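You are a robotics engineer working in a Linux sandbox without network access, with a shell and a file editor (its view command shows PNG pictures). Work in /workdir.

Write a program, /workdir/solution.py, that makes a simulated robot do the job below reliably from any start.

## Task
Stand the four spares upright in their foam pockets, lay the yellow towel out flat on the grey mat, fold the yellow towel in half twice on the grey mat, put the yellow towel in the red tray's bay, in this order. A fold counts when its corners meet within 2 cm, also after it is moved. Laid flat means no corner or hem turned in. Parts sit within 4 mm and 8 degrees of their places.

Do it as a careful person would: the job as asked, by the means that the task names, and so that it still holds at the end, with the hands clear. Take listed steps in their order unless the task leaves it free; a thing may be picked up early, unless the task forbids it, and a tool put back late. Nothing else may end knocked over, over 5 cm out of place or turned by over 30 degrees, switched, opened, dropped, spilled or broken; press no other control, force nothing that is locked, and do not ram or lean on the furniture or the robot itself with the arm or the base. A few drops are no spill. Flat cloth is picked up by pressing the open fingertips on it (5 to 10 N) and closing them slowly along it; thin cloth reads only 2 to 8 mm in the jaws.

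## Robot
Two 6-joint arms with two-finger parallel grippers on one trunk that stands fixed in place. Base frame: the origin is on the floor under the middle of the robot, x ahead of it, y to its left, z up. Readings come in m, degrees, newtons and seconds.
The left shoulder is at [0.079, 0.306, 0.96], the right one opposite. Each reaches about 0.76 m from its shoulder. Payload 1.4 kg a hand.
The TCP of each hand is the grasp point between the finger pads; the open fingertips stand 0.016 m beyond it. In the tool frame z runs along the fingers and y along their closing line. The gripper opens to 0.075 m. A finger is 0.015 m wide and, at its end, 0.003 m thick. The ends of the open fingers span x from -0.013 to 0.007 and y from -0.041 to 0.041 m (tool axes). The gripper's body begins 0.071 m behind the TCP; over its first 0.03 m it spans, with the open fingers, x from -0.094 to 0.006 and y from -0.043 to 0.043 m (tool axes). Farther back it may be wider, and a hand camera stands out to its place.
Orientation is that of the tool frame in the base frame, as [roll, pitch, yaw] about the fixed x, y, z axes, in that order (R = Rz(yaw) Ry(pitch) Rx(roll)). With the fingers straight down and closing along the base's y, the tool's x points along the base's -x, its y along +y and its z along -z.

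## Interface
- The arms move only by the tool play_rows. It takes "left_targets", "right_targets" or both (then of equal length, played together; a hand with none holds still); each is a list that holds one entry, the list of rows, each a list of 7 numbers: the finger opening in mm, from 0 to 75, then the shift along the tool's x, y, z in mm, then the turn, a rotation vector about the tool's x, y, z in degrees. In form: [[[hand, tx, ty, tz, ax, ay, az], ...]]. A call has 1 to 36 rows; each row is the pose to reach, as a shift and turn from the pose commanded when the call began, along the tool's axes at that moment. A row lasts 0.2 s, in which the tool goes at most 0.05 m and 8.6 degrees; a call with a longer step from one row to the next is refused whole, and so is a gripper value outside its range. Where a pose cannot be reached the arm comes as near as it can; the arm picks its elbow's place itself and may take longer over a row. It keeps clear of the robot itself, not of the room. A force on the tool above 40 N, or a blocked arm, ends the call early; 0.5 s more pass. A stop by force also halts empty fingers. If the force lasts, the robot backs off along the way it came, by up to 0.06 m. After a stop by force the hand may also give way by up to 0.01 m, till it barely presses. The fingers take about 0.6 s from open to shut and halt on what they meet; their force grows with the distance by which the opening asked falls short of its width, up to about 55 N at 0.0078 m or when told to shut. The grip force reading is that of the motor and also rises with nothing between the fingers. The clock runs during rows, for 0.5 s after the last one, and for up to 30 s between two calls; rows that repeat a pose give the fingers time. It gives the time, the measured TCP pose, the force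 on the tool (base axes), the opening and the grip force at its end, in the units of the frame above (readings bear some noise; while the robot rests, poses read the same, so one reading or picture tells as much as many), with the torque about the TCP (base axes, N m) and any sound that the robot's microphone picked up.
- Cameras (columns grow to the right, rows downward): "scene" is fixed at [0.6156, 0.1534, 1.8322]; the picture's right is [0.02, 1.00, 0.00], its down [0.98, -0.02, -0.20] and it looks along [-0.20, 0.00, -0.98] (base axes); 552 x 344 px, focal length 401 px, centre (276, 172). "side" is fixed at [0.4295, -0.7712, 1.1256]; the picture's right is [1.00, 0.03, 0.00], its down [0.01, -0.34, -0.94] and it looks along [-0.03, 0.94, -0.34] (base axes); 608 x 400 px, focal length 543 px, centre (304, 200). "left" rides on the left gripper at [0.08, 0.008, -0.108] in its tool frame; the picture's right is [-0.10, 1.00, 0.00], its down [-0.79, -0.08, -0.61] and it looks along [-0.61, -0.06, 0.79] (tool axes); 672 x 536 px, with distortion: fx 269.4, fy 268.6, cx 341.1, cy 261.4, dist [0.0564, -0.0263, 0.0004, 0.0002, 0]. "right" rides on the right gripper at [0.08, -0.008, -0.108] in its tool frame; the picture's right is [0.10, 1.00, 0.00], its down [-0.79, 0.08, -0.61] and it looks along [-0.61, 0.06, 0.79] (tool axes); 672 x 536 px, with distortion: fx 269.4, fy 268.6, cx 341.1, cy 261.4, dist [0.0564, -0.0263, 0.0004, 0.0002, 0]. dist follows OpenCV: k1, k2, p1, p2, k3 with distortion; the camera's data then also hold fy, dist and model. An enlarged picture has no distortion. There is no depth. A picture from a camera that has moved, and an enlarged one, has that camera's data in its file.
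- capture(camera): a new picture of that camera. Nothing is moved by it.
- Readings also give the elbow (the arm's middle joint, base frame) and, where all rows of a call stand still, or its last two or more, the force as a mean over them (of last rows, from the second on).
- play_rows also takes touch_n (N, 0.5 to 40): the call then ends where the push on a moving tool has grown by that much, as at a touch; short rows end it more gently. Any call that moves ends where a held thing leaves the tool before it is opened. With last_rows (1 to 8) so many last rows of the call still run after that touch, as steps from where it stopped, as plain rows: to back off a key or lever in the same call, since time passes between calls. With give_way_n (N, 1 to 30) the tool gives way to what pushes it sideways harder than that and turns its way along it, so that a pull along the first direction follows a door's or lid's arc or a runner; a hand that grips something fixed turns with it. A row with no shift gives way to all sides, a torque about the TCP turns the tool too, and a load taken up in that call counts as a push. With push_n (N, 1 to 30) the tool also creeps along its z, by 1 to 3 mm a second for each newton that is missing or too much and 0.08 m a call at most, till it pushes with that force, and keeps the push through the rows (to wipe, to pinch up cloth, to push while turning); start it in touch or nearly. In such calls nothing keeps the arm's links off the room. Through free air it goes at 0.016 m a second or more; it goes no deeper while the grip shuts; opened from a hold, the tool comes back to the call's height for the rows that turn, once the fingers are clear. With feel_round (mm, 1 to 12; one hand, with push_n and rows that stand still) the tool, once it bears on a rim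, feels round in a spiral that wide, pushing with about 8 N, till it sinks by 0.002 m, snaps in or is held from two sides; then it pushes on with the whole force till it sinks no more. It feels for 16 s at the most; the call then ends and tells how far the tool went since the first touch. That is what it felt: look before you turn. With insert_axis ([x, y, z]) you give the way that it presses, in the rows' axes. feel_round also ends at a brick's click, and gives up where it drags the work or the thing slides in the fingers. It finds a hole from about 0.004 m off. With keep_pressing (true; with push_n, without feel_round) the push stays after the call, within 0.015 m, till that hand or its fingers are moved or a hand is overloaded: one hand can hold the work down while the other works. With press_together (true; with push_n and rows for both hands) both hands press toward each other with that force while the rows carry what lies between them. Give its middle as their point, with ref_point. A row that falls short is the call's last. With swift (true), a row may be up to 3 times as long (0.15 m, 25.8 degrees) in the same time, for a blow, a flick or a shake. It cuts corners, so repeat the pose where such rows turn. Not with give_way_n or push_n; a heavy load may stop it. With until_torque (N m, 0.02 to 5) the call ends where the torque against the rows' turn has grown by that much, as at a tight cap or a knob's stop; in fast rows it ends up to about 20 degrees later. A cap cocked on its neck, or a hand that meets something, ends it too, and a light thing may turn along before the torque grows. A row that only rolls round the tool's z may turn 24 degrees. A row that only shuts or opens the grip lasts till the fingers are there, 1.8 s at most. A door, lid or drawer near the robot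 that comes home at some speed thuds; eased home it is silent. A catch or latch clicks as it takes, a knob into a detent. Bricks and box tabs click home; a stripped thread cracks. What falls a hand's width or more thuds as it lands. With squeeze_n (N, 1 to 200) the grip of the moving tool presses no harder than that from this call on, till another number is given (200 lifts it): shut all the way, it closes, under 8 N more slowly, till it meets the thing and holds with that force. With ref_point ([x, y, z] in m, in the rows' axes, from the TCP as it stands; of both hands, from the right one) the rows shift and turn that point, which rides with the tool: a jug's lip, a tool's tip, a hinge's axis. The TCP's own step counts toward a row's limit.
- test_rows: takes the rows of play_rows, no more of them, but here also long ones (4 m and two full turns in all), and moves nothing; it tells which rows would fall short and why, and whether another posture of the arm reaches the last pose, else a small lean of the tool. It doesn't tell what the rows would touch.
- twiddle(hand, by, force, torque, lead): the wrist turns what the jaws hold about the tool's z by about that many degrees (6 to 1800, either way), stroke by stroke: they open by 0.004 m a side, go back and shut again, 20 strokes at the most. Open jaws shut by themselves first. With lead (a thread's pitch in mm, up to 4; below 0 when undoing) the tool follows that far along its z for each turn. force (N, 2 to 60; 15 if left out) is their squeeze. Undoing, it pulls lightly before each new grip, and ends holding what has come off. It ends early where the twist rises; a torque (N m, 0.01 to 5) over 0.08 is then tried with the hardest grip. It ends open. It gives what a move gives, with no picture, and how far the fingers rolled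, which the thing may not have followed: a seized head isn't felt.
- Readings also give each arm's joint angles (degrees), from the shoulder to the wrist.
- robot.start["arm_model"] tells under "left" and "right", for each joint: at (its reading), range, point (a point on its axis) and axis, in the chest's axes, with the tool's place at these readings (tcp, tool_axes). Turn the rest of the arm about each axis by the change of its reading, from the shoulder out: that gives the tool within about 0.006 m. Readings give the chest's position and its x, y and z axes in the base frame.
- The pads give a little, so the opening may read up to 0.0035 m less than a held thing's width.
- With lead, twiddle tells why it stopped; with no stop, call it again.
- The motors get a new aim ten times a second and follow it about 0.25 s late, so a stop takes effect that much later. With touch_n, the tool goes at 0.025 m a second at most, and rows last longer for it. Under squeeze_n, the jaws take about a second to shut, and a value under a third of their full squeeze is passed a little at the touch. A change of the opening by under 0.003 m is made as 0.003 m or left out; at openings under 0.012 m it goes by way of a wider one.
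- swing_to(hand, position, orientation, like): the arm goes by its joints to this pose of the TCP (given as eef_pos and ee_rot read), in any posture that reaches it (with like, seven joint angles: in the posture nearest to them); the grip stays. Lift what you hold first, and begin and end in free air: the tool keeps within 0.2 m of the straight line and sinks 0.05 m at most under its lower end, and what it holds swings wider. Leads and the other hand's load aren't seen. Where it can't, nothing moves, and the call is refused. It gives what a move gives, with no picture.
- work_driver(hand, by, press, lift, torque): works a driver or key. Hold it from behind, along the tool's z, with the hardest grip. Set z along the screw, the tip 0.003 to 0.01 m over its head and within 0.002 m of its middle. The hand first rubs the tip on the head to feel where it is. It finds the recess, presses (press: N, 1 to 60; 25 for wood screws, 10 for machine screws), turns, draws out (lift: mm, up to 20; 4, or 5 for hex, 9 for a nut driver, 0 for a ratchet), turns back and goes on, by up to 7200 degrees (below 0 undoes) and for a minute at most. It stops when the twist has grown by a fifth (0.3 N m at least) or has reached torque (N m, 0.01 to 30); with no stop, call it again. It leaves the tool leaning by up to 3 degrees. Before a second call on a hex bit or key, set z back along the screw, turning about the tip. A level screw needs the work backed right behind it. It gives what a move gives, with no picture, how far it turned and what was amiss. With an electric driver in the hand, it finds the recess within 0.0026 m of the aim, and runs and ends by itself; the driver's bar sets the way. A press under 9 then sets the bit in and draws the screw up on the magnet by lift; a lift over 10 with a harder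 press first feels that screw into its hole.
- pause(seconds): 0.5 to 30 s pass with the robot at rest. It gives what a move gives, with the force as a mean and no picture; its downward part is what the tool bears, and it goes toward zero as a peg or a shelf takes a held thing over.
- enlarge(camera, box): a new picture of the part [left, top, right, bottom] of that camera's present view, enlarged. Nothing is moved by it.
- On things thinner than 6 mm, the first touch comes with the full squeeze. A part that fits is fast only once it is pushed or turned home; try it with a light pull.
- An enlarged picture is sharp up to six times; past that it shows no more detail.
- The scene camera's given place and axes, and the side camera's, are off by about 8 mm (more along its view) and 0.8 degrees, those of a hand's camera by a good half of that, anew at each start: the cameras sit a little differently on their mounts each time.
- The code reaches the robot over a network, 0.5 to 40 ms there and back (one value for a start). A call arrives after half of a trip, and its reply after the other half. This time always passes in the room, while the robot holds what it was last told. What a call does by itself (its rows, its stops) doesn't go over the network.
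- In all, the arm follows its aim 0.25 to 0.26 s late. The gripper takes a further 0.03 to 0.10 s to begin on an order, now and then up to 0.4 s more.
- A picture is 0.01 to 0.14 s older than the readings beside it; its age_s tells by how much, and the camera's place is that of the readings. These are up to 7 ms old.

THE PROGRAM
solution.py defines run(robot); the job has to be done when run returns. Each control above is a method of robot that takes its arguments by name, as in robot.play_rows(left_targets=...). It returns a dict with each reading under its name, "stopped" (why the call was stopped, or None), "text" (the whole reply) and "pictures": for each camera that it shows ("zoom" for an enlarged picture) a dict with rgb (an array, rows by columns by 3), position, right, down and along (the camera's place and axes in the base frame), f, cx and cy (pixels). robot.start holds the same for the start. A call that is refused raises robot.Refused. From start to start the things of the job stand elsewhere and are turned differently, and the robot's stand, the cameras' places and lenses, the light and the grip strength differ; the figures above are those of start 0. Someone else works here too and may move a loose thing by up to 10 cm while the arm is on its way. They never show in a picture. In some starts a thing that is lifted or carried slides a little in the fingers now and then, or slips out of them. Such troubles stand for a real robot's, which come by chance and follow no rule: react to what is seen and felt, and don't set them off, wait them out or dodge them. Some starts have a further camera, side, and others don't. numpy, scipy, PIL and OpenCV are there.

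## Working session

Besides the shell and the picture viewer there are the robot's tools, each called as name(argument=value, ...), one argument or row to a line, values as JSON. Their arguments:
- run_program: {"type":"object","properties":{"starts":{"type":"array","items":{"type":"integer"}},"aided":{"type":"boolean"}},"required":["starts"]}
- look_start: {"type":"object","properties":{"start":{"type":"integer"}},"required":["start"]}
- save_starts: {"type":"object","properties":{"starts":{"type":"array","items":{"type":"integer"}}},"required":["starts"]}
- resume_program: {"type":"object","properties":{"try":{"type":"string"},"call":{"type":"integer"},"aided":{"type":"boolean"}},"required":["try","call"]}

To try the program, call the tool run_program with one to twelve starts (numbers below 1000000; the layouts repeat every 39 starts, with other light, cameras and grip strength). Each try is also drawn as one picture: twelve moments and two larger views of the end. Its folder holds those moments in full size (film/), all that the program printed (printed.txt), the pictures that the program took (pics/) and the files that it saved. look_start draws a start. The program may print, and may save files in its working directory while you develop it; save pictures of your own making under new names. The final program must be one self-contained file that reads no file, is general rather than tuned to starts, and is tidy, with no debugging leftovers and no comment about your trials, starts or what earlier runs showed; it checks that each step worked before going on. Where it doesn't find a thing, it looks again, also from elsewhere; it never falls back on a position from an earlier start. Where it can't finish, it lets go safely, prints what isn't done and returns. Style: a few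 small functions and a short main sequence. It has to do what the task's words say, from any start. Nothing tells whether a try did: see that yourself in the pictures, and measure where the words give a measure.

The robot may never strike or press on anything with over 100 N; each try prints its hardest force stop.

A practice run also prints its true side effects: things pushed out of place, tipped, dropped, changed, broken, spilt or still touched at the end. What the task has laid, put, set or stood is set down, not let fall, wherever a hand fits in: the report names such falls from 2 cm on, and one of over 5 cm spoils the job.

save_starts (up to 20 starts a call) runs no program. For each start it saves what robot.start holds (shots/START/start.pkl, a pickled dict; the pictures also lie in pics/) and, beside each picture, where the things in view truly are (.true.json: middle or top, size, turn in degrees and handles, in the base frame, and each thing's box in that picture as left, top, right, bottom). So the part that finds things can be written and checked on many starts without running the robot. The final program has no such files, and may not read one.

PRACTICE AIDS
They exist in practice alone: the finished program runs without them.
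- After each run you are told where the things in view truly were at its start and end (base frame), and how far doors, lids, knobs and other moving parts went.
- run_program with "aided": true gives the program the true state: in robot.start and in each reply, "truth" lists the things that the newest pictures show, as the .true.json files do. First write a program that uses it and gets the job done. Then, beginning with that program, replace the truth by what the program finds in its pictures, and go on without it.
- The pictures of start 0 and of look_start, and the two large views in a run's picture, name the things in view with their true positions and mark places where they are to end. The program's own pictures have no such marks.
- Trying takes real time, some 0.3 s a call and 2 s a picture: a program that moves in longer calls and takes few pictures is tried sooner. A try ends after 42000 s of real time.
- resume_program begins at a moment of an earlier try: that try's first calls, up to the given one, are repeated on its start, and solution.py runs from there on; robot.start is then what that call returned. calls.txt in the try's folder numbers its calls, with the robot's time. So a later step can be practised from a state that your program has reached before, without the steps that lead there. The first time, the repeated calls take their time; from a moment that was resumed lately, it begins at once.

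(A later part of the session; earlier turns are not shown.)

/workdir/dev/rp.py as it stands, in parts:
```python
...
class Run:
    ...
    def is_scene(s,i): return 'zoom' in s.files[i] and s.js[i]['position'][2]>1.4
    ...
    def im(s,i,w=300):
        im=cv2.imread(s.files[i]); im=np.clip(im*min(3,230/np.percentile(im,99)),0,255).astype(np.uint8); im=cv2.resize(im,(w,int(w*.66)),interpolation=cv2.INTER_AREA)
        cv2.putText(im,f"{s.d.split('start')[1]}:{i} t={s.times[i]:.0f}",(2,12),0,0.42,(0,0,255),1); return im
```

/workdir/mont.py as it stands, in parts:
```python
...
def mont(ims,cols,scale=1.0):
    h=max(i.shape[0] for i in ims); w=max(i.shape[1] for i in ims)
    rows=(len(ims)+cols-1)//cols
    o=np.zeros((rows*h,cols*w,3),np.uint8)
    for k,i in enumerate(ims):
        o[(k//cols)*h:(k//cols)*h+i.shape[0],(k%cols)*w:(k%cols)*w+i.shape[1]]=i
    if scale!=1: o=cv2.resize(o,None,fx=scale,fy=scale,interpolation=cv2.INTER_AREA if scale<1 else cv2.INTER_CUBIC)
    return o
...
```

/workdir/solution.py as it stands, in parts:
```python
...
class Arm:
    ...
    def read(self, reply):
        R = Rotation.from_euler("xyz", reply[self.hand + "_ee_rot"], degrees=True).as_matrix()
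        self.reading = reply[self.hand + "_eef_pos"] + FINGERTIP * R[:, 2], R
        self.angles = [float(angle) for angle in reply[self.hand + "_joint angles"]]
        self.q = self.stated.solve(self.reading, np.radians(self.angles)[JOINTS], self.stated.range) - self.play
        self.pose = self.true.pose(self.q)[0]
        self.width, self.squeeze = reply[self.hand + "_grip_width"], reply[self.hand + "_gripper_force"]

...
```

run_program(
  starts=[247,265,234,238,242,246,250,254,258,262,266,270],
)

```text
start 247: the program ran to its end; ended at 1085 s after 571 calls; force stops 0; side effects: none; picture: runs/036_start247/film.png
truly, at the start (base frame, m): small solder reel middle [0.363, 0.382, 0.761], turned 0.0 degrees; flux jar middle [0.354, 0.32, 0.761], turned 161.0 degrees; crimp box middle [0.597, 0.293, 0.757], turned -68.0 degrees; white run capacitor middle [0.476, 0.473, 0.75], turned 4.0 degrees; yellow towel middle [0.476, 0.071, 0.758], its own corners [[0.492, 0.158, 0.738], [0.549, 0.065, 0.739], [0.512, -0.079, 0.738], [0.528, 0.134, 0.765]], 26% lying open; grey mat top [0.54, 0.085, 0.735], turned -90.0 degrees; red tray's bay top [0.557, -0.245, 0.739], turned -90.0 degrees; red call-out tray middle [0.515, -0.245, 0.75], turned -90.0 degrees; narrow spares board middle [0.502, 0.365, 0.739], turned -87.0 degrees
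truly, at the end (base frame, m): small solder reel middle [0.379, -0.161, 0.758], turned -79.0 degrees; flux jar middle [0.38, -0.217, 0.758], turned 95.0 degrees; crimp box middle [0.381, -0.273, 0.757], turned -89.0 degrees; white run capacitor middle [0.38, -0.326, 0.769], turned -166.0 degrees; yellow towel middle [0.562, -0.247, 0.752], its own corners [[0.485, -0.169, 0.753], [0.494, -0.163, 0.759], [0.493, -0.176, 0.742], [0.495, -0.172, 0.748]], 26% lying open; grey mat top [0.54, 0.085, 0.735], turned -90.0 degrees; red tray's bay top [0.557, -0.245, 0.739], turned -90.0 degrees; red call-out tray middle [0.515, -0.245, 0.75], turned -90.0 degrees
Trying again: a move was stopped
Trying again: no long side of the towel was found

start 265: the program ran to its end; ended at 907 s after 507 calls; force stops 0; side effects: none; picture: runs/036_start265/film.png
truly, at the start (base frame, m): small solder reel middle [0.45, 0.262, 0.761], turned 128.0 degrees; flux jar middle [0.672, 0.267, 0.757], turned 1.0 degrees; crimp box middle [0.583, 0.257, 0.76], turned 144.0 degrees; white run capacitor middle [0.413, 0.196, 0.772], turned 50.0 degrees; yellow towel middle [0.476, -0.029, 0.758], its own corners [[0.492, 0.058, 0.738], [0.549, -0.035, 0.739], [0.512, -0.179, 0.738], [0.528, 0.034, 0.765]], 26% lying open; grey mat top [0.54, -0.015, 0.735], turned -90.0 degrees; red tray's bay top [0.557, -0.345, 0.739], turned -90.0 degrees; red call-out tray middle [0.515, -0.345, 0.75], turned -90.0 degrees; narrow spares board middle [0.493, 0.243, 0.739], turned -97.0 degrees
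truly, at the end (base frame, m): small solder reel middle [0.381, -0.261, 0.758], turned 90.0 degrees; flux jar middle [0.379, -0.316, 0.758], turned -82.0 degrees; crimp box middle [0.379, -0.373, 0.757], turned 89.0 degrees; white run capacitor middle [0.38, -0.426, 0.769], turned -60.0 degrees; yellow towel middle [0.563, -0.341, 0.755], its own corners [[0.49, -0.267, 0.752], [0.475, -0.27, 0.765], [0.474, -0.292, 0.75], [0.49, -0.282, 0.743]], 25% lying open; grey mat top [0.54, -0.015, 0.735], turned -90.0 degrees; red tray's bay top [0.556, -0.345, 0.739], turned -90.0 degrees; red call-out tray middle [0.514, -0.345, 0.75], turned -90.0 degrees; narrow spares board middle [0.497, 0.254, 0.739], turned -98.0 degrees
Trying again: the pinch missed the towel or one of its layers
Trying again: the pinch missed the towel or one of its layers

start 234: the program ran to its end; ended at 583 s after 336 calls; force stops 0; side effects: none; picture: runs/036_start234/film.png
truly, at the start (base frame, m): small solder reel middle [0.343, 0.429, 0.761], turned 60.0 degrees; flux jar middle [0.615, 0.39, 0.757], turned 69.0 degrees; crimp box middle [0.456, 0.547, 0.757], turned -122.0 degrees; white run capacitor middle [0.383, 0.524, 0.772], turned 54.0 degrees; yellow towel middle [0.476, 0.171, 0.758], its own corners [[0.492, 0.258, 0.738], [0.549, 0.165, 0.739], [0.512, 0.021, 0.738], [0.528, 0.234, 0.765]], 26% lying open; grey mat top [0.54, 0.185, 0.735], turned -90.0 degrees; red tray's bay top [0.557, -0.145, 0.739], turned -90.0 degrees; red call-out tray middle [0.515, -0.145, 0.75], turned -90.0 degrees; narrow spares board middle [0.495, 0.47, 0.739], turned -90.0 degrees
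truly, at the end (base frame, m): small solder reel middle [0.38, -0.061, 0.758], turned -14.0 degrees; flux jar middle [0.38, -0.116, 0.758], turned 150.0 degrees; crimp box middle [0.379, -0.173, 0.757], turned 90.0 degrees; white run capacitor middle [0.38, -0.229, 0.769], turned -41.0 degrees; yellow towel middle [0.566, -0.145, 0.751], its own corners [[0.491, -0.066, 0.758], [0.488, -0.067, 0.752], [0.482, -0.077, 0.747], [0.491, -0.073, 0.742]], 27% lying open; grey mat top [0.54, 0.185, 0.735], turned -90.0 degrees; red tray's bay top [0.556, -0.145, 0.739], turned -90.0 degrees; red call-out tray middle [0.514, -0.146, 0.75], turned -90.0 degrees
Trying again: the flux jar is not where it was seen

start 238: the program ran to its end; ended at 649 s after 363 calls; force stops 0; side effects: none; picture: runs/036_start238/film.png
truly, at the start (base frame, m): small solder reel middle [0.53, 0.345, 0.758], turned -34.0 degrees; flux jar middle [0.271, 0.464, 0.757], turned 104.0 degrees; crimp box middle [0.321, 0.373, 0.76], turned -99.0 degrees; white run capacitor middle [0.334, 0.48, 0.772], turned -112.0 degrees; yellow towel middle [0.426, 0.121, 0.758], its own corners [[0.442, 0.208, 0.738], [0.499, 0.115, 0.739], [0.462, -0.029, 0.738], [0.478, 0.184, 0.765]], 26% lying open; grey mat top [0.49, 0.135, 0.735], turned -90.0 degrees; red tray's bay top [0.507, -0.195, 0.739], turned -90.0 degrees; red call-out tray middle [0.465, -0.195, 0.75], turned -90.0 degrees; narrow spares board middle [0.445, 0.42, 0.739], turned -90.0 degrees
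truly, at the end (base frame, m): small solder reel middle [0.329, -0.111, 0.758], turned -104.0 degrees; flux jar middle [0.331, -0.166, 0.758], turned -44.0 degrees; crimp box middle [0.331, -0.224, 0.757], turned -89.0 degrees; white run capacitor middle [0.33, -0.278, 0.769], turned 109.0 degrees; yellow towel middle [0.516, -0.19, 0.751], its own corners [[0.428, -0.122, 0.764], [0.425, -0.132, 0.742], [0.438, -0.123, 0.747], [0.442, -0.126, 0.742]], 26% lying open; grey mat top [0.49, 0.135, 0.735], turned -90.0 degrees; red tray's bay top [0.507, -0.195, 0.739], turned -90.0 degrees; red call-out tray middle [0.465, -0.195, 0.75], turned -90.0 degrees; narrow spares board middle [0.445, 0.42, 0.739], turned -90.0 degrees

start 242: the program ran to its end; ended at 588 s after 353 calls; force stops 0; side effects: none; picture: runs/036_start242/film.png
truly, at the start (base frame, m): small solder reel middle [0.617, 0.392, 0.757], turned 79.0 degrees; flux jar middle [0.292, 0.473, 0.761], turned 38.0 degrees; crimp box middle [0.357, 0.376, 0.76], turned 46.0 degrees; white run capacitor middle [0.428, 0.325, 0.75], turned 177.0 degrees; yellow towel middle [0.426, 0.121, 0.758], its own corners [[0.442, 0.208, 0.738], [0.499, 0.115, 0.739], [0.462, -0.029, 0.738], [0.478, 0.184, 0.765]], 26% lying open; grey mat top [0.49, 0.135, 0.735], turned -90.0 degrees; red tray's bay top [0.507, -0.195, 0.739], turned -90.0 degrees; narrow spares board middle [0.443, 0.432, 0.739], turned -90.0 degrees; red call-out tray middle [0.465, -0.195, 0.75], turned -90.0 degrees
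truly, at the end (base frame, m): small solder reel middle [0.329, -0.11, 0.758], turned 7.0 degrees; flux jar middle [0.329, -0.164, 0.758], turned -53.0 degrees; crimp box middle [0.33, -0.223, 0.757], turned -90.0 degrees; white run capacitor middle [0.329, -0.276, 0.769], turned 1.0 degrees; yellow towel middle [0.509, -0.197, 0.751], its own corners [[0.424, -0.127, 0.746], [0.438, -0.124, 0.742], [0.425, -0.128, 0.76], [0.423, -0.127, 0.752]], 27% lying open; grey mat top [0.49, 0.135, 0.735], turned -90.0 degrees; red tray's bay top [0.507, -0.194, 0.739], turned -90.0 degrees; red call-out tray middle [0.465, -0.194, 0.75], turned -90.0 degrees; narrow spares board middle [0.443, 0.432, 0.739], turned -90.0 degrees
Trying again: the flux jar has slid to the fingertips
Trying again: an arm cannot go there
Trying again: an arm cannot go there

start 246: the program ran to its end; ended at 1480 s after 1314 calls; force stops 0; side effects: none; picture: runs/036_start246/film.png
truly, at the start (base frame, m): small solder reel middle [0.329, 0.34, 0.757], turned 164.0 degrees; flux jar middle [0.217, 0.479, 0.761], turned 115.0 degrees; crimp box middle [0.342, 0.489, 0.758], turned 3.0 degrees; white run capacitor middle [0.292, 0.424, 0.772], turned -178.0 degrees; yellow towel middle [0.326, 0.121, 0.758], its own corners [[0.342, 0.208, 0.738], [0.399, 0.115, 0.739], [0.362, -0.029, 0.738], [0.378, 0.184, 0.765]], 26% lying open; grey mat top [0.39, 0.135, 0.735], turned -90.0 degrees; red tray's bay top [0.407, -0.195, 0.739], turned -90.0 degrees; narrow spares board middle [0.363, 0.417, 0.739], turned -91.0 degrees; red call-out tray middle [0.365, -0.195, 0.75], turned -90.0 degrees; blue t-shirt middle [0.526, 0.617, 0.781], its own corners (two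 of the hem, then the upper outer ends) [[0.569, 0.715, 0.737], [0.55, 0.683, 0.736], [0.486, 0.714, 0.766], [0.5, 0.713, 0.739]], the middle of its top edge [0.505, 0.558, 0.814], 12% lying open
truly, at the end (base frame, m): small solder reel middle [0.236, -0.187, 0.758], turned 7.0 degrees; flux jar middle [0.211, -0.234, 0.765], turned 59.0 degrees; crimp box middle [0.191, -0.289, 0.757], turned -112.0 degrees; white run capacitor middle [0.363, -0.1, 0.763], turned 102.0 degrees; yellow towel middle [0.326, 0.121, 0.758], its own corners [[0.342, 0.208, 0.738], [0.399, 0.115, 0.739], [0.362, -0.029, 0.738], [0.378, 0.184, 0.765]], 26% lying open; grey mat top [0.39, 0.135, 0.735], turned -90.0 degrees; red tray's bay top [0.365, -0.333, 0.739], turned -113.0 degrees; red call-out tray middle [0.326, -0.316, 0.75], turned -113.0 degrees; narrow spares board middle [0.363, 0.417, 0.739], turned -91.0 degrees; insulating tape middle [0.6, -0.59, 0.969], turned 0.0 degrees; insulating tape middle [0.6, -0.67, 0.969], turned 0.0 degrees
Trying again: an arm cannot go there
Trying again: an arm cannot go there
Trying again: the capacitor did not get to its pocket
Trying again: the capacitor did not get to its pocket
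Trying again: the flux jar cannot be taken where it lies
Trying again: the flux jar cannot be taken where it lies
Trying again: the capacitor did not get to its pocket
Trying again: the capacitor did not get to its pocket
Trying again: an arm cannot go there
Trying again: an arm cannot go there
Trying again: the capacitor did not get to its pocket
Trying again: the capacitor did not get to its pocket
Trying again: an arm cannot go there
Trying again: an arm cannot go there
Trying again: the capacitor did not get to its pocket
Not done: not all four spares stand in their pockets.
Not done: the towel does not lie folded in the bay.

start 250: the program ran to its end; ended at 828 s after 601 calls; force stops 0; side effects: none; picture: runs/036_start250/film.png
truly, at the start (base frame, m): small solder reel middle [0.497, 0.517, 0.761], turned -17.0 degrees; flux jar middle [0.349, 0.554, 0.757], turned 129.0 degrees; crimp box middle [0.318, 0.459, 0.76], turned -91.0 degrees; white run capacitor middle [0.551, 0.46, 0.772], turned -41.0 degrees; yellow towel middle [0.376, 0.171, 0.758], its own corners [[0.392, 0.258, 0.738], [0.449, 0.165, 0.739], [0.412, 0.021, 0.738], [0.428, 0.234, 0.765]], 26% lying open; grey mat top [0.44, 0.185, 0.735], turned -90.0 degrees; red tray's bay top [0.457, -0.145, 0.739], turned -90.0 degrees; red call-out tray middle [0.415, -0.145, 0.75], turned -90.0 degrees; narrow spares board middle [0.394, 0.477, 0.739], turned -88.0 degrees; blue t-shirt middle [0.576, 0.667, 0.781], its own corners (two of the hem, then the upper outer ends) [[0.619, 0.765, 0.737], [0.6, 0.733, 0.736], [0.536, 0.764, 0.766], [0.55, 0.763, 0.739]], the middle of its top edge [0.555, 0.608, 0.814], 12% lying open
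truly, at the end (base frame, m): small solder reel middle [0.279, -0.06, 0.758], turned -53.0 degrees; flux jar middle [0.28, -0.114, 0.758], turned 0.0 degrees; crimp box middle [0.279, -0.172, 0.757], turned -89.0 degrees; white run capacitor middle [0.278, -0.227, 0.769], turned -149.0 degrees; yellow towel middle [0.465, -0.148, 0.751], its own corners [[0.384, -0.072, 0.756], [0.387, -0.079, 0.762], [0.391, -0.078, 0.742], [0.381, -0.081, 0.744]], 27% lying open; grey mat top [0.44, 0.185, 0.735], turned -90.0 degrees; red tray's bay top [0.456, -0.144, 0.739], turned -90.0 degrees; red call-out tray middle [0.414, -0.144, 0.75], turned -90.0 degrees; narrow spares board middle [0.394, 0.477, 0.739], turned -88.0 degrees; insulating tape middle [0.65, -0.54, 0.969], turned 0.0 degrees
Trying again: the capacitor is not where it was seen
Trying again: the capacitor is not where it was seen
Trying again: the crimp box is not where it was seen
Trying again: the solder reel did not get to its pocket
Trying again: the capacitor is not in the fingers
Trying again: the capacitor is not in the fingers
Trying again: the capacitor is not in the fingers

start 254: the program ran to its end; ended at 360 s after 257 calls; force stops 0; side effects: none; picture: runs/036_start254/film.png
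truly, at the start (base frame, m): small solder reel middle [0.315, 0.46, 0.761], turned 175.0 degrees; flux jar middle [0.292, 0.346, 0.758], turned -64.0 degrees; crimp box middle [0.471, 0.388, 0.76], turned 76.0 degrees; white run capacitor middle [0.445, 0.467, 0.772], turned -54.0 degrees; yellow towel middle [0.426, 0.121, 0.758], its own corners [[0.442, 0.208, 0.738], [0.499, 0.115, 0.739], [0.462, -0.029, 0.738], [0.478, 0.184, 0.765]], 26% lying open; grey mat top [0.49, 0.135, 0.735], turned -90.0 degrees; red tray's bay top [0.507, -0.195, 0.739], turned -90.0 degrees; red call-out tray middle [0.465, -0.195, 0.75], turned -90.0 degrees; narrow spares board middle [0.437, 0.423, 0.739], turned -90.0 degrees
truly, at the end (base frame, m): small solder reel middle [0.331, -0.111, 0.758], turned 83.0 degrees; flux jar middle [0.331, -0.164, 0.758], turned 92.0 degrees; crimp box middle [0.33, -0.223, 0.757], turned -90.0 degrees; white run capacitor middle [0.398, 0.003, 0.755], turned -165.0 degrees; yellow towel middle [0.426, 0.121, 0.757], its own corners [[0.442, 0.208, 0.738], [0.499, 0.115, 0.739], [0.461, -0.029, 0.738], [0.478, 0.184, 0.765]], 26% lying open; grey mat top [0.49, 0.135, 0.735], turned -90.0 degrees; red tray's bay top [0.507, -0.194, 0.739], turned -90.0 degrees; red call-out tray middle [0.465, -0.194, 0.75], turned -90.0 degrees; narrow spares board middle [0.437, 0.423, 0.739], turned -90.0 degrees
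Trying again: a move was stopped
Trying again: the capacitor cannot be taken where it lies
Trying again: the capacitor is not where it was seen
Trying again: the capacitor is not in the fingers
Trying again: the capacitor is not in the fingers
Trying again: the capacitor cannot be taken where it lies
Trying again: the capacitor cannot be taken where it lies
Not done: not all four spares stand in their pockets.
Not done: the towel does not lie folded in the bay.

start 258: the program ran to its end; ended at 1124 s after 607 calls; force stops 0; side effects: none; picture: runs/036_start258/film.png
truly, at the start (base frame, m): small solder reel middle [0.271, 0.422, 0.761], turned 153.0 degrees; flux jar middle [0.346, 0.389, 0.758], turned 77.0 degrees; crimp box middle [0.415, 0.527, 0.76], turned 88.0 degrees; white run capacitor middle [0.563, 0.422, 0.772], turned -100.0 degrees; yellow towel middle [0.376, 0.171, 0.758], its own corners [[0.392, 0.258, 0.738], [0.449, 0.165, 0.739], [0.412, 0.021, 0.738], [0.428, 0.234, 0.765]], 26% lying open; grey mat top [0.44, 0.185, 0.735], turned -90.0 degrees; red tray's bay top [0.457, -0.145, 0.739], turned -90.0 degrees; red call-out tray middle [0.415, -0.145, 0.75], turned -90.0 degrees; narrow spares board middle [0.404, 0.466, 0.739], turned -90.0 degrees
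truly, at the end (base frame, m): small solder reel middle [0.28, -0.061, 0.758], turned 111.0 degrees; flux jar middle [0.281, -0.115, 0.758], turned 6.0 degrees; crimp box middle [0.28, -0.173, 0.757], turned -89.0 degrees; white run capacitor middle [0.28, -0.228, 0.769], turned 169.0 degrees; yellow towel middle [0.466, -0.141, 0.751], its own corners [[0.379, -0.073, 0.765], [0.372, -0.079, 0.756], [0.378, -0.081, 0.742], [0.393, -0.077, 0.742]], 25% lying open; grey mat top [0.44, 0.185, 0.735], turned -90.0 degrees; red tray's bay top [0.457, -0.145, 0.739], turned -90.0 degrees; red call-out tray middle [0.415, -0.145, 0.75], turned -90.0 degrees; narrow spares board middle [0.404, 0.467, 0.739], turned -91.0 degrees; insulating tape middle [0.65, -0.54, 0.969], turned 0.0 degrees
Trying again: a move was stopped
Trying again: a move was stopped
Trying again: an arm cannot go there

start 262: the program ran to its end; ended at 1017 s after 538 calls; force stops 0; side effects: co towel on the floor; picture: runs/036_start262/film.png
truly, at the start (base frame, m): small solder reel middle [0.384, 0.409, 0.761], turned 156.0 degrees; flux jar middle [0.63, 0.489, 0.761], turned 169.0 degrees; crimp box middle [0.644, 0.396, 0.76], turned -66.0 degrees; white run capacitor middle [0.45, 0.402, 0.772], turned 43.0 degrees; yellow towel middle [0.476, 0.171, 0.758], its own corners [[0.492, 0.258, 0.738], [0.549, 0.165, 0.739], [0.512, 0.021, 0.738], [0.528, 0.234, 0.765]], 26% lying open; grey mat top [0.54, 0.185, 0.735], turned -90.0 degrees; red tray's bay top [0.557, -0.145, 0.739], turned -90.0 degrees; red call-out tray middle [0.515, -0.145, 0.75], turned -90.0 degrees; narrow spares board middle [0.531, 0.442, 0.739], turned -92.0 degrees
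truly, at the end (base frame, m): small solder reel middle [0.379, -0.061, 0.758], turned 125.0 degrees; flux jar middle [0.379, -0.115, 0.758], turned 88.0 degrees; crimp box middle [0.381, -0.174, 0.757], turned -90.0 degrees; white run capacitor middle [0.379, -0.227, 0.769], turned -71.0 degrees; yellow towel middle [0.133, 0.537, 0.02], its own corners [[0.1, 0.402, 0.003], [0.12, 0.447, 0.049], [0.028, 0.489, 0.019], [0.192, 0.647, 0.003]], 32% lying open; grey mat top [0.54, 0.185, 0.735], turned -90.0 degrees; red tray's bay top [0.557, -0.145, 0.739], turned -90.0 degrees; red call-out tray middle [0.515, -0.145, 0.75], turned -90.0 degrees
Trying again: the pinch missed the towel or one of its layers
Trying again: the towel is not in the fingers
Trying again: the towel is not where it was seen
Trying again: the towel is not where it was seen
Trying again: the towel is not where it was seen
Trying again: the towel is not where it was seen
Trying again: the towel is not where it was seen
Trying again: the towel is not where it was seen
Trying again: the towel is not where it was seen
Trying again: the towel is not where it was seen
Trying again: the towel is not where it was seen
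Trying again: the towel is not where it was seen
Trying again: the towel is not where it was seen
Trying again: the towel is not where it was seen
Trying again: the towel is not where it was seen
Trying again: the towel is not where it was seen
Trying again: the towel is not where it was seen
Trying again: the towel is not where it was seen
Trying again: the towel is not where it was seen
Trying again: the towel is not where it was seen
Not done: the towel does not lie folded in the bay.

start 266: the program ran to its end; ended at 538 s after 327 calls; force stops 0; side effects: none; picture: runs/036_start266/film.png
truly, at the start (base frame, m): small solder reel middle [0.434, 0.364, 0.761], turned -75.0 degrees; flux jar middle [0.353, 0.341, 0.757], turned -172.0 degrees; crimp box middle [0.421, 0.522, 0.749], turned 75.0 degrees; white run capacitor middle [0.451, 0.423, 0.772], turned 179.0 degrees; yellow towel middle [0.426, 0.121, 0.758], its own corners [[0.442, 0.208, 0.738], [0.499, 0.115, 0.739], [0.462, -0.029, 0.738], [0.478, 0.184, 0.765]], 26% lying open; grey mat top [0.49, 0.135, 0.735], turned -90.0 degrees; red tray's bay top [0.507, -0.195, 0.739], turned -90.0 degrees; red call-out tray middle [0.465, -0.195, 0.75], turned -90.0 degrees; narrow spares board middle [0.445, 0.42, 0.739], turned -90.0 degrees; blue t-shirt middle [0.626, 0.617, 0.781], its own corners (two of the hem, then the upper outer ends) [[0.669, 0.715, 0.737], [0.65, 0.683, 0.736], [0.586, 0.714, 0.766], [0.6, 0.713, 0.739]], the middle of its top edge [0.605, 0.558, 0.814], 12% lying open
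truly, at the end (base frame, m): small solder reel middle [0.33, -0.108, 0.758], turned -167.0 degrees; flux jar middle [0.329, -0.163, 0.758], turned 75.0 degrees; crimp box middle [0.328, -0.221, 0.757], turned 90.0 degrees; white run capacitor middle [0.329, -0.275, 0.769], turned 119.0 degrees; yellow towel middle [0.516, -0.197, 0.754], its own corners [[0.431, -0.122, 0.767], [0.43, -0.129, 0.773], [0.45, -0.133, 0.742], [0.444, -0.136, 0.742]], 25% lying open; grey mat top [0.49, 0.135, 0.735], turned -90.0 degrees; red tray's bay top [0.506, -0.193, 0.739], turned -90.0 degrees; red call-out tray middle [0.464, -0.192, 0.75], turned -90.0 degrees; narrow spares board middle [0.445, 0.421, 0.739], turned -90.0 degrees

start 270: the program ran to its end; ended at 580 s after 343 calls; force stops 0; side effects: none; picture: runs/036_start270/film.png
truly, at the start (base frame, m): small solder reel middle [0.565, 0.355, 0.758], turned -27.0 degrees; flux jar middle [0.401, 0.475, 0.761], turned 28.0 degrees; crimp box middle [0.475, 0.37, 0.76], turned 173.0 degrees; white run capacitor middle [0.338, 0.429, 0.772], turned -3.0 degrees; yellow towel middle [0.426, 0.121, 0.758], its own corners [[0.442, 0.208, 0.738], [0.499, 0.115, 0.739], [0.462, -0.029, 0.738], [0.478, 0.184, 0.765]], 26% lying open; grey mat top [0.49, 0.135, 0.735], turned -90.0 degrees; red tray's bay top [0.507, -0.195, 0.739], turned -90.0 degrees; red call-out tray middle [0.465, -0.195, 0.75], turned -90.0 degrees; narrow spares board middle [0.443, 0.429, 0.739], turned -90.0 degrees
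truly, at the end (base frame, m): small solder reel middle [0.33, -0.11, 0.758], turned -83.0 degrees; flux jar middle [0.33, -0.165, 0.758], turned -131.0 degrees; crimp box middle [0.33, -0.222, 0.757], turned 91.0 degrees; white run capacitor middle [0.329, -0.276, 0.769], turned -112.0 degrees; yellow towel middle [0.509, -0.196, 0.752], its own corners [[0.428, -0.119, 0.757], [0.431, -0.122, 0.766], [0.439, -0.122, 0.742], [0.423, -0.134, 0.754]], 26% lying open; grey mat top [0.49, 0.135, 0.735], turned -90.0 degrees; red tray's bay top [0.507, -0.194, 0.739], turned -90.0 degrees; red call-out tray middle [0.465, -0.194, 0.75], turned -90.0 degrees; narrow spares board middle [0.443, 0.429, 0.739], turned -90.0 degrees
Trying again: a move was stopped
Trying again: a move was stopped
```

```bash
cd /workdir; ls runs | grep 036
```

```text
036_start234
036_start238
036_start242
036_start246
036_start247
036_start250
036_start254
036_start258
036_start262
036_start265
036_start266
036_start270
```

```bash
cd /workdir; grep -n "^def stow" -A32 runs/034_start0/solution.py | cut -c1-170; python dev/t46.py 034 030 027 | grep -E "fold1|turn_b +end|stow" | grep -B1 -E "stow|turn" | cut -c1-110; cat > dev/t81.py <<'E'
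exec(open('dev/rp.py').read())
r=Run('036_start262')
idx=[i for i in range(len(r.files)) if r.times[i]>330][:200]
last=[i for i in idx if r.is_scene(i)]
print([(i,round(r.times[i])) for i in last])
E
python dev/t81.py
```

```text
2049:def stow(rig, outline):
2050-    """Takes the folded towel by its four loose corners, hangs it over the bay and lays it in on its other face.
2051-
2052-    So it hangs from the fingers bent as it was in the pinch, and its layers do not slide on each other."""
2053-    box, bay = outline.box(), rig.bench.bay
2054-    ahead, left, _ = box.axes.T
2055-    hem = outline.nearest(outline.tip(left - ahead) - 0.028 * left)
2056-    pinch = Pinch(rig, "right", hem, ahead, -left, layers=4, tab=0.04, steady=True)
2057-    take(rig, pinch)
2058-    length = at_height(box.point(box.size[0] / 2, 0) - pinch.pose(0)[0], 0)
2059-
2060-    def arc(*points):
2061-        p, R = pinch.pose(0)
2062-        return {"right": [(p + along * length + up * norm(length) * Z, leaning(R, pinch.inward, lean))
2063-                          for along, up, lean in points]}
2064-
2065-    carry(rig, arc((0.2, 0.36, 0), (0.45, 0.8, -0.2), (0.55, 1.38, -0.44)), step=0.025)
2066-    mirror = bay.axes @ np.diag([1, -1, 0]) @ box.axes.T
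2067-    pinch.hem = bay.point(0.008, 0) + mirror @ (pinch.hem - box.centre)
2068-    pinch.inward, pinch.closing, length = mirror @ pinch.inward, -mirror @ pinch.closing, mirror @ length
2069-    carry(rig, arc((0.6, 1.38, -0.2), (0.95, 1.38, HANGING)), step=0.025)
2070-    glance(rig, "hanging")  #dbg
2071-    carry(rig, arc((0.95, 1.05, HANGING), (0.85, 0.88, HANGING), (0.5, 0.58, 0.5), (0.1, 0.24, 0.35), (0, 0.12, 0.34)),
2072-          step=0.02)
2073-    pinch.scoop = 0.78
2074-    undo(rig, pinch)
2075-    glance(rig, "left")  #dbg
2076-
2077-
2078-# ---------------------------------------------------------------- the job
2079-
2080-def misfit(rig, box, signs, layers, covered):
2081-    """How far apart the layers' corners lie at a corner of the towel's box, the covered ones included."""
027_start40 471.3 fold1 B-A [-5.  8.] C-D [-4.  3.] yaw -2
     turn_b end     B,C,D [[-6, 7], [3, 3], [5, -5]]             z [ 3 10 14 19] spread 16 
     stow   closed  B,C,D [[-1, -6], [5, 0], [4, -9]]            z [10 16 36 45] spread 10 
     stow   placed  B,C,D [[1, -5], [10, 14], [9, 10]]           z [ 6 10 36 45] spread 21 
     stow   end     B,C,D [[-3, -3], [8, 11], [6, 9]]            z [ 7 12 37 44] spread 18 
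--
027_start44 398.6 fold1 B-A [-1.  5.] C-D [2. 1.] yaw -2
     turn_b end     B,C,D [[-1, 2], [7, 5], [5, -6]]             z [ 3  9 15 21] spread 11 
     stow   closed  B,C,D [[-1, 2], [4, 5], [1, 3]]              z [16 25 35 37] spread 6 
     stow   placed  B,C,D [[-1, 6], [4, 12], [1, 11]]            z [19 28 36 39] spread 13 
     stow   end     B,C,D [[0, 4], [11, 6], [9, 1]]              z [ 7 12 16 23] spread 13 
--
027_start53 540.6 fold1 B-A [-0.  9.] C-D [-1.  1.] yaw -1
     turn_b end     B,C,D [[-3, 7], [5, 0], [-2, -8]]            z [ 3 10 16 22] spread 15 
     stow   closed  B,C,D [[-2, -5], [7, -5], [0, -7]]           z [11 30 36 37] spread 9 
     stow   placed  B,C,D [[-2, 1], [7, 3], [0, 2]]              z [14 33 39 41] spread 9 
     stow   end     B,C,D [[-7, 13], [0, 10], [-6, 6]]           z [ 7 13 20 26] spread 15 
--
030_start15 475.2 fold1 B-A [-6.  7.] C-D [-4. 10.] yaw -1
     turn_b end     B,C,D [[-5, 6], [0, 6], [-6, 0]]             z [ 4  9 15 22] spread 8 
     stow   closed  B,C,D [[1, -7], [5, -3], [-3, -7]]           z [ 6 12 22 44] spread 9 
     stow   placed  B,C,D [[-1, -9], [6, 7], [-2, 14]]           z [20 18 35 54] spread 23 
     stow   end     B,C,D [[-6, 18], [2, 20], [-1, 16]]          z [ 7  7 12 25] spread 20 
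--
030_start20 309.1 fold1 B-A [-1.  4.] C-D [-2.  8.] yaw -1
     turn_b end     B,C,D [[-5, 4], [4, 14], [15, 6]]            z [ 4  6 12 15] spread 20 
     stow   closed  B,C,D [[-4, 4], [-2, 11], [14, 11]]          z [13 23 37 46] spread 19 
     stow   placed  B,C,D [[-5, 7], [-4, 18], [13, 22]]          z [18 26 38 46] spread 26 
     stow   end     B,C,D [[-2, 6], [-1, 24], [17, 17]]          z [ 7 12 12 16] spread 24 
--
030_start25 357.3 fold1 B-A [-2.  5.] C-D [1. 7.] yaw -2
     turn_b end     B,C,D [[-2, 4], [9, 9], [5, -4]]             z [ 3  8 12 22] spread 14 
     stow   closed  B,C,D [[6, -8], [9, -2], [4, -6]]            z [12 21 35 35] spread 10 
     stow   placed  B,C,D [[5, -5], [10, 6], [4, 2]]             z [12 22 34 35] spread 12 
     stow   end     B,C,D [[-2, 2], [10, 16], [9, 9]]            z [ 7 12 11 25] spread 19 
--
030_start8 364.8 fold1 B-A [1. 4.] C-D [-3.  7.] yaw -1
     turn_b end     B,C,D [[1, 4], [4, 5], [4, -5]]              z [ 3  9 15 21] spread 10 
     stow   closed  B,C,D [[2, 2], [4, 5], [3, 3]]               z [15 27 37 41] spread 6 
     stow   placed  B,C,D [[2, 6], [5, 13], [4, 12]]             z [16 27 37 41] spread 14 
     stow   end     B,C,D [[-2, 4], [2, 17], [0, 15]]            z [ 7 12 17 23] spread 17 
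034_start0 246.8 fold1 B-A [5. 6.] C-D [3. 6.] yaw -3
     turn_b end     B,C,D [[4, 5], [19, 2], [15, -4]]            z [ 3 10 14 20] spread 19 
     stow   closed  B,C,D [[1, 8], [14, 10], [9, 9]]             z [13 31 38 43] spread 17 
     stow   placed  B,C,D [[-5, 25], [-9, 30], [-2, 35]]         z [36 46 47 49] spread 35 
     stow   end     B,C,D [[1, 45], [-16, 58], [-12, 58]]        z [31 18 13  7] spread 60 
--
034_start14 171.3 fold1 B-A [3. 7.] C-D [-1.  6.] yaw -2
     turn_b end     B,C,D [[2, 6], [13, 2], [11, -6]]            z [ 3  9 14 20] spread 15 
     stow   closed  B,C,D [[0, -1], [13, 2], [10, 1]]            z [ 7 23 31 36] spread 13 
     stow   placed  B,C,D [[1, 114], [-9, 118], [1, 124]]        z [13 35 36 38] spread 124 
     stow   end     B,C,D [[3, 121], [-16, 129], [-7, 138]]      z [12 21 13  7] spread 138 
[(91, 364), (92, 364), (95, 405), (96, 405), (99, 444), (100, 444), (103, 483), (104, 483), (107, 522), (108, 522), (111, 562), (112, 562), (115, 603), (116, 603), (119, 621), (122, 638), (123, 638), (124, 639), (125, 639), (127, 667), (128, 667), (129, 667), (130, 667), (133, 701), (134, 701), (135, 702), (136, 721), (137, 721), (138, 721), (140, 747), (141, 748), (142, 748), (143, 748), (145, 762), (146, 762), (147, 763), (148, 763), (150, 776), (151, 776), (152, 776), (153, 777), (155, 792), (156, 793), (157, 793), (158, 793), (160, 806), (161, 806), (162, 806), (163, 806), (165, 818), (166, 818), (167, 818), (168, 818), (170, 835), (171, 835), (172, 835), (173, 835), (175, 849), (176, 849), (177, 849), (178, 850), (180, 863), (181, 863), (182, 863), (183, 863), (185, 880), (186, 880), (187, 880), (188, 880), (190, 894), (191, 894), (192, 894), (193, 894), (195, 908), (196, 908), (197, 908), (198, 908), (200, 925), (201, 925), (202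, 925), (203, 925), (205, 939), (206, 939), (207, 939), (208, 939), (210, 953), (211, 953), (212, 953), (213, 953), (215, 970), (216, 970), (217, 970), (218, 970), (220, 985), (221, 985), (222, 985), (223, 985), (225, 998), (226, 999), (227, 999), (228, 999), (230, 1016), (231, 1016)]
```

View /workdir/runs/036_start262/film.png

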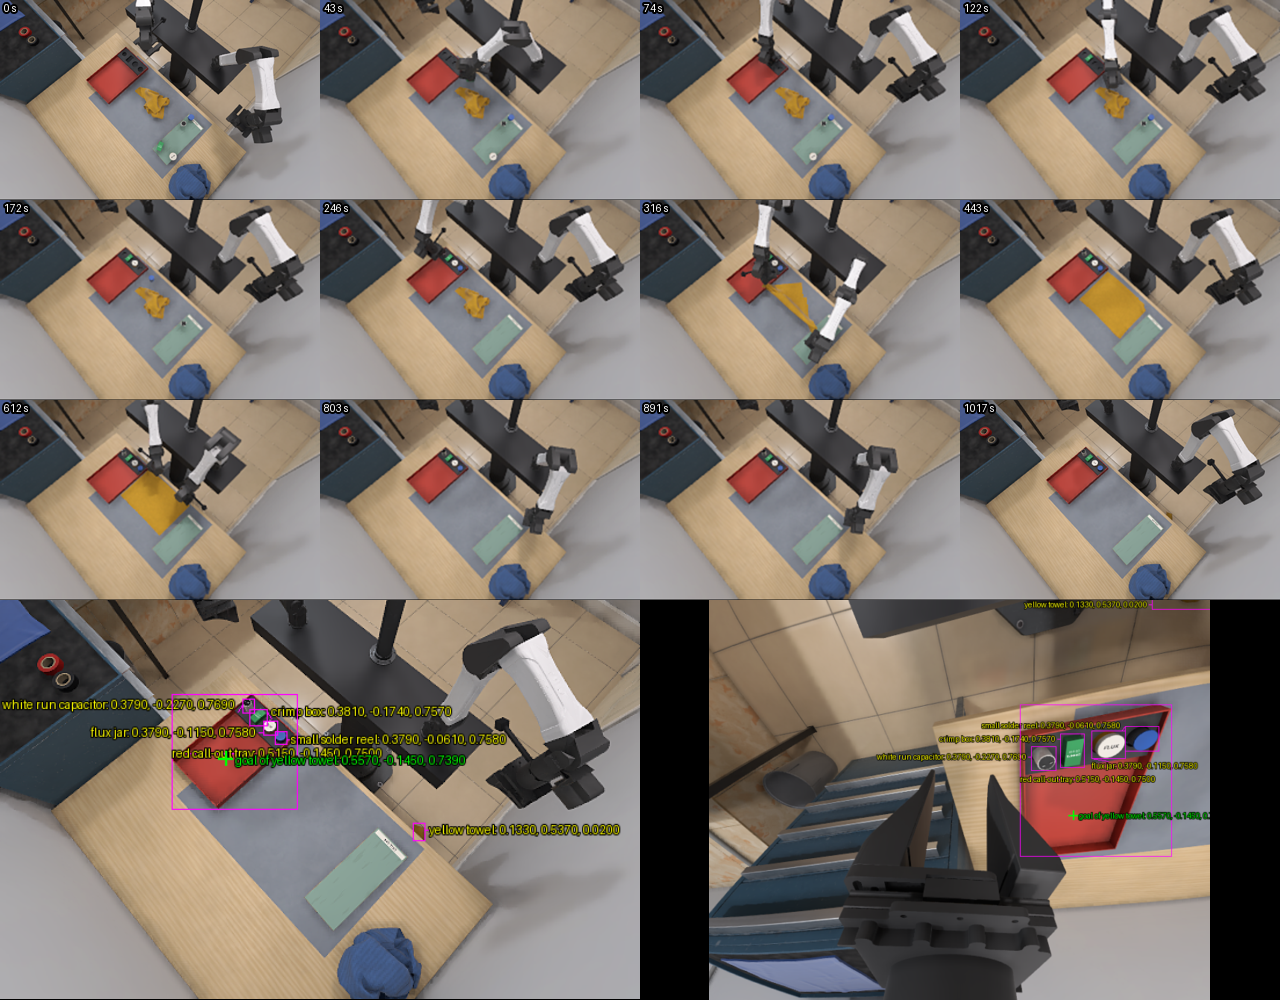

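```bash
cd /workdir; cat > dev/t81.py <<'E'
exec(open('dev/rp.py').read())
r=Run('036_start262')
ims=[r.im(i,330) for i in (91,95,99,103,107,111,115,123,127,133,135,136,138,139,140)]
r=Run('036_start265'); n=len(r.files)
idx=[i for i in range(n) if r.is_scene(i) and r.times[i]>r.times[-1]-150]
ims+=[r.im(i,330) for i in idx[-17:-2]]
cv2.imwrite('v/a.png',mont(ims,5)); print('ok')
print(''.join(' '.join(c[:4])+'; ' for c in Run('036_start262').calls if 720<float(c[1])<749))
E
cat > dev/t82.py <<'E'
exec(open('dev/rp.py').read())
r=Run('036_start254')
idx=[i for i in range(len(r.files)) if r.times[i]>170 and 'zoom' in r.files[i]]
print([(i,round(r.times[i])) for i in idx])
ims=[r.im(i,275) for i in idx[:48]]
cv2.imwrite('v/b.png',mont(ims,6)); print('ok')
E
python dev/t81.py & python dev/t82.py; wait
```

```text
[(60, 175), (62, 178), (64, 183), (66, 196), (68, 204), (70, 210), (72, 214), (74, 226), (76, 231), (77, 241), (78, 241), (79, 241), (80, 241), (81, 242), (82, 242), (83, 242), (84, 243), (86, 248), (88, 253), (89, 259), (90, 259), (91, 259), (93, 266), (95, 278), (96, 284), (97, 284), (98, 284), (99, 285), (100, 285), (101, 286), (102, 286), (103, 287), (105, 291), (106, 302), (107, 303), (108, 303), (109, 303), (110, 304), (111, 304), (112, 304), (113, 305), (114, 305), (115, 305), (116, 306), (118, 310), (119, 322), (120, 322), (121, 322), (122, 323), (123, 323), (124, 323), (125, 324), (126, 324), (127, 325), (128, 325), (130, 330), (131, 335), (132, 335), (133, 336), (134, 336), (135, 337), (136, 337), (137, 337), (138, 338), (139, 339), (140, 339), (142, 346), (143, 353), (144, 354), (145, 354), (146, 354), (147, 355), (148, 355), (149, 356), (150, 356), (151, 357), (152, 357), (153, 358), (154, 358)]
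ok
ok
396 720.8 s play_rows; 397 720.9 s enlarge; 398 720.9 s enlarge; 399 721.1 s enlarge; 400 726.3 s play_rows; 401 726.4 s capture; 402 727.8 s play_rows; 403 728.6 s play_rows; 404 730.2 s play_rows; 405 733.7 s play_rows; 406 734.5 s play_rows; 407 736.2 s play_rows; 408 741.6 s play_rows; 409 747.4 s play_rows; 410 747.4 s enlarge; 411 747.5 s enlarge; 412 747.5 s enlarge; 413 747.6 s enlarge; 
```

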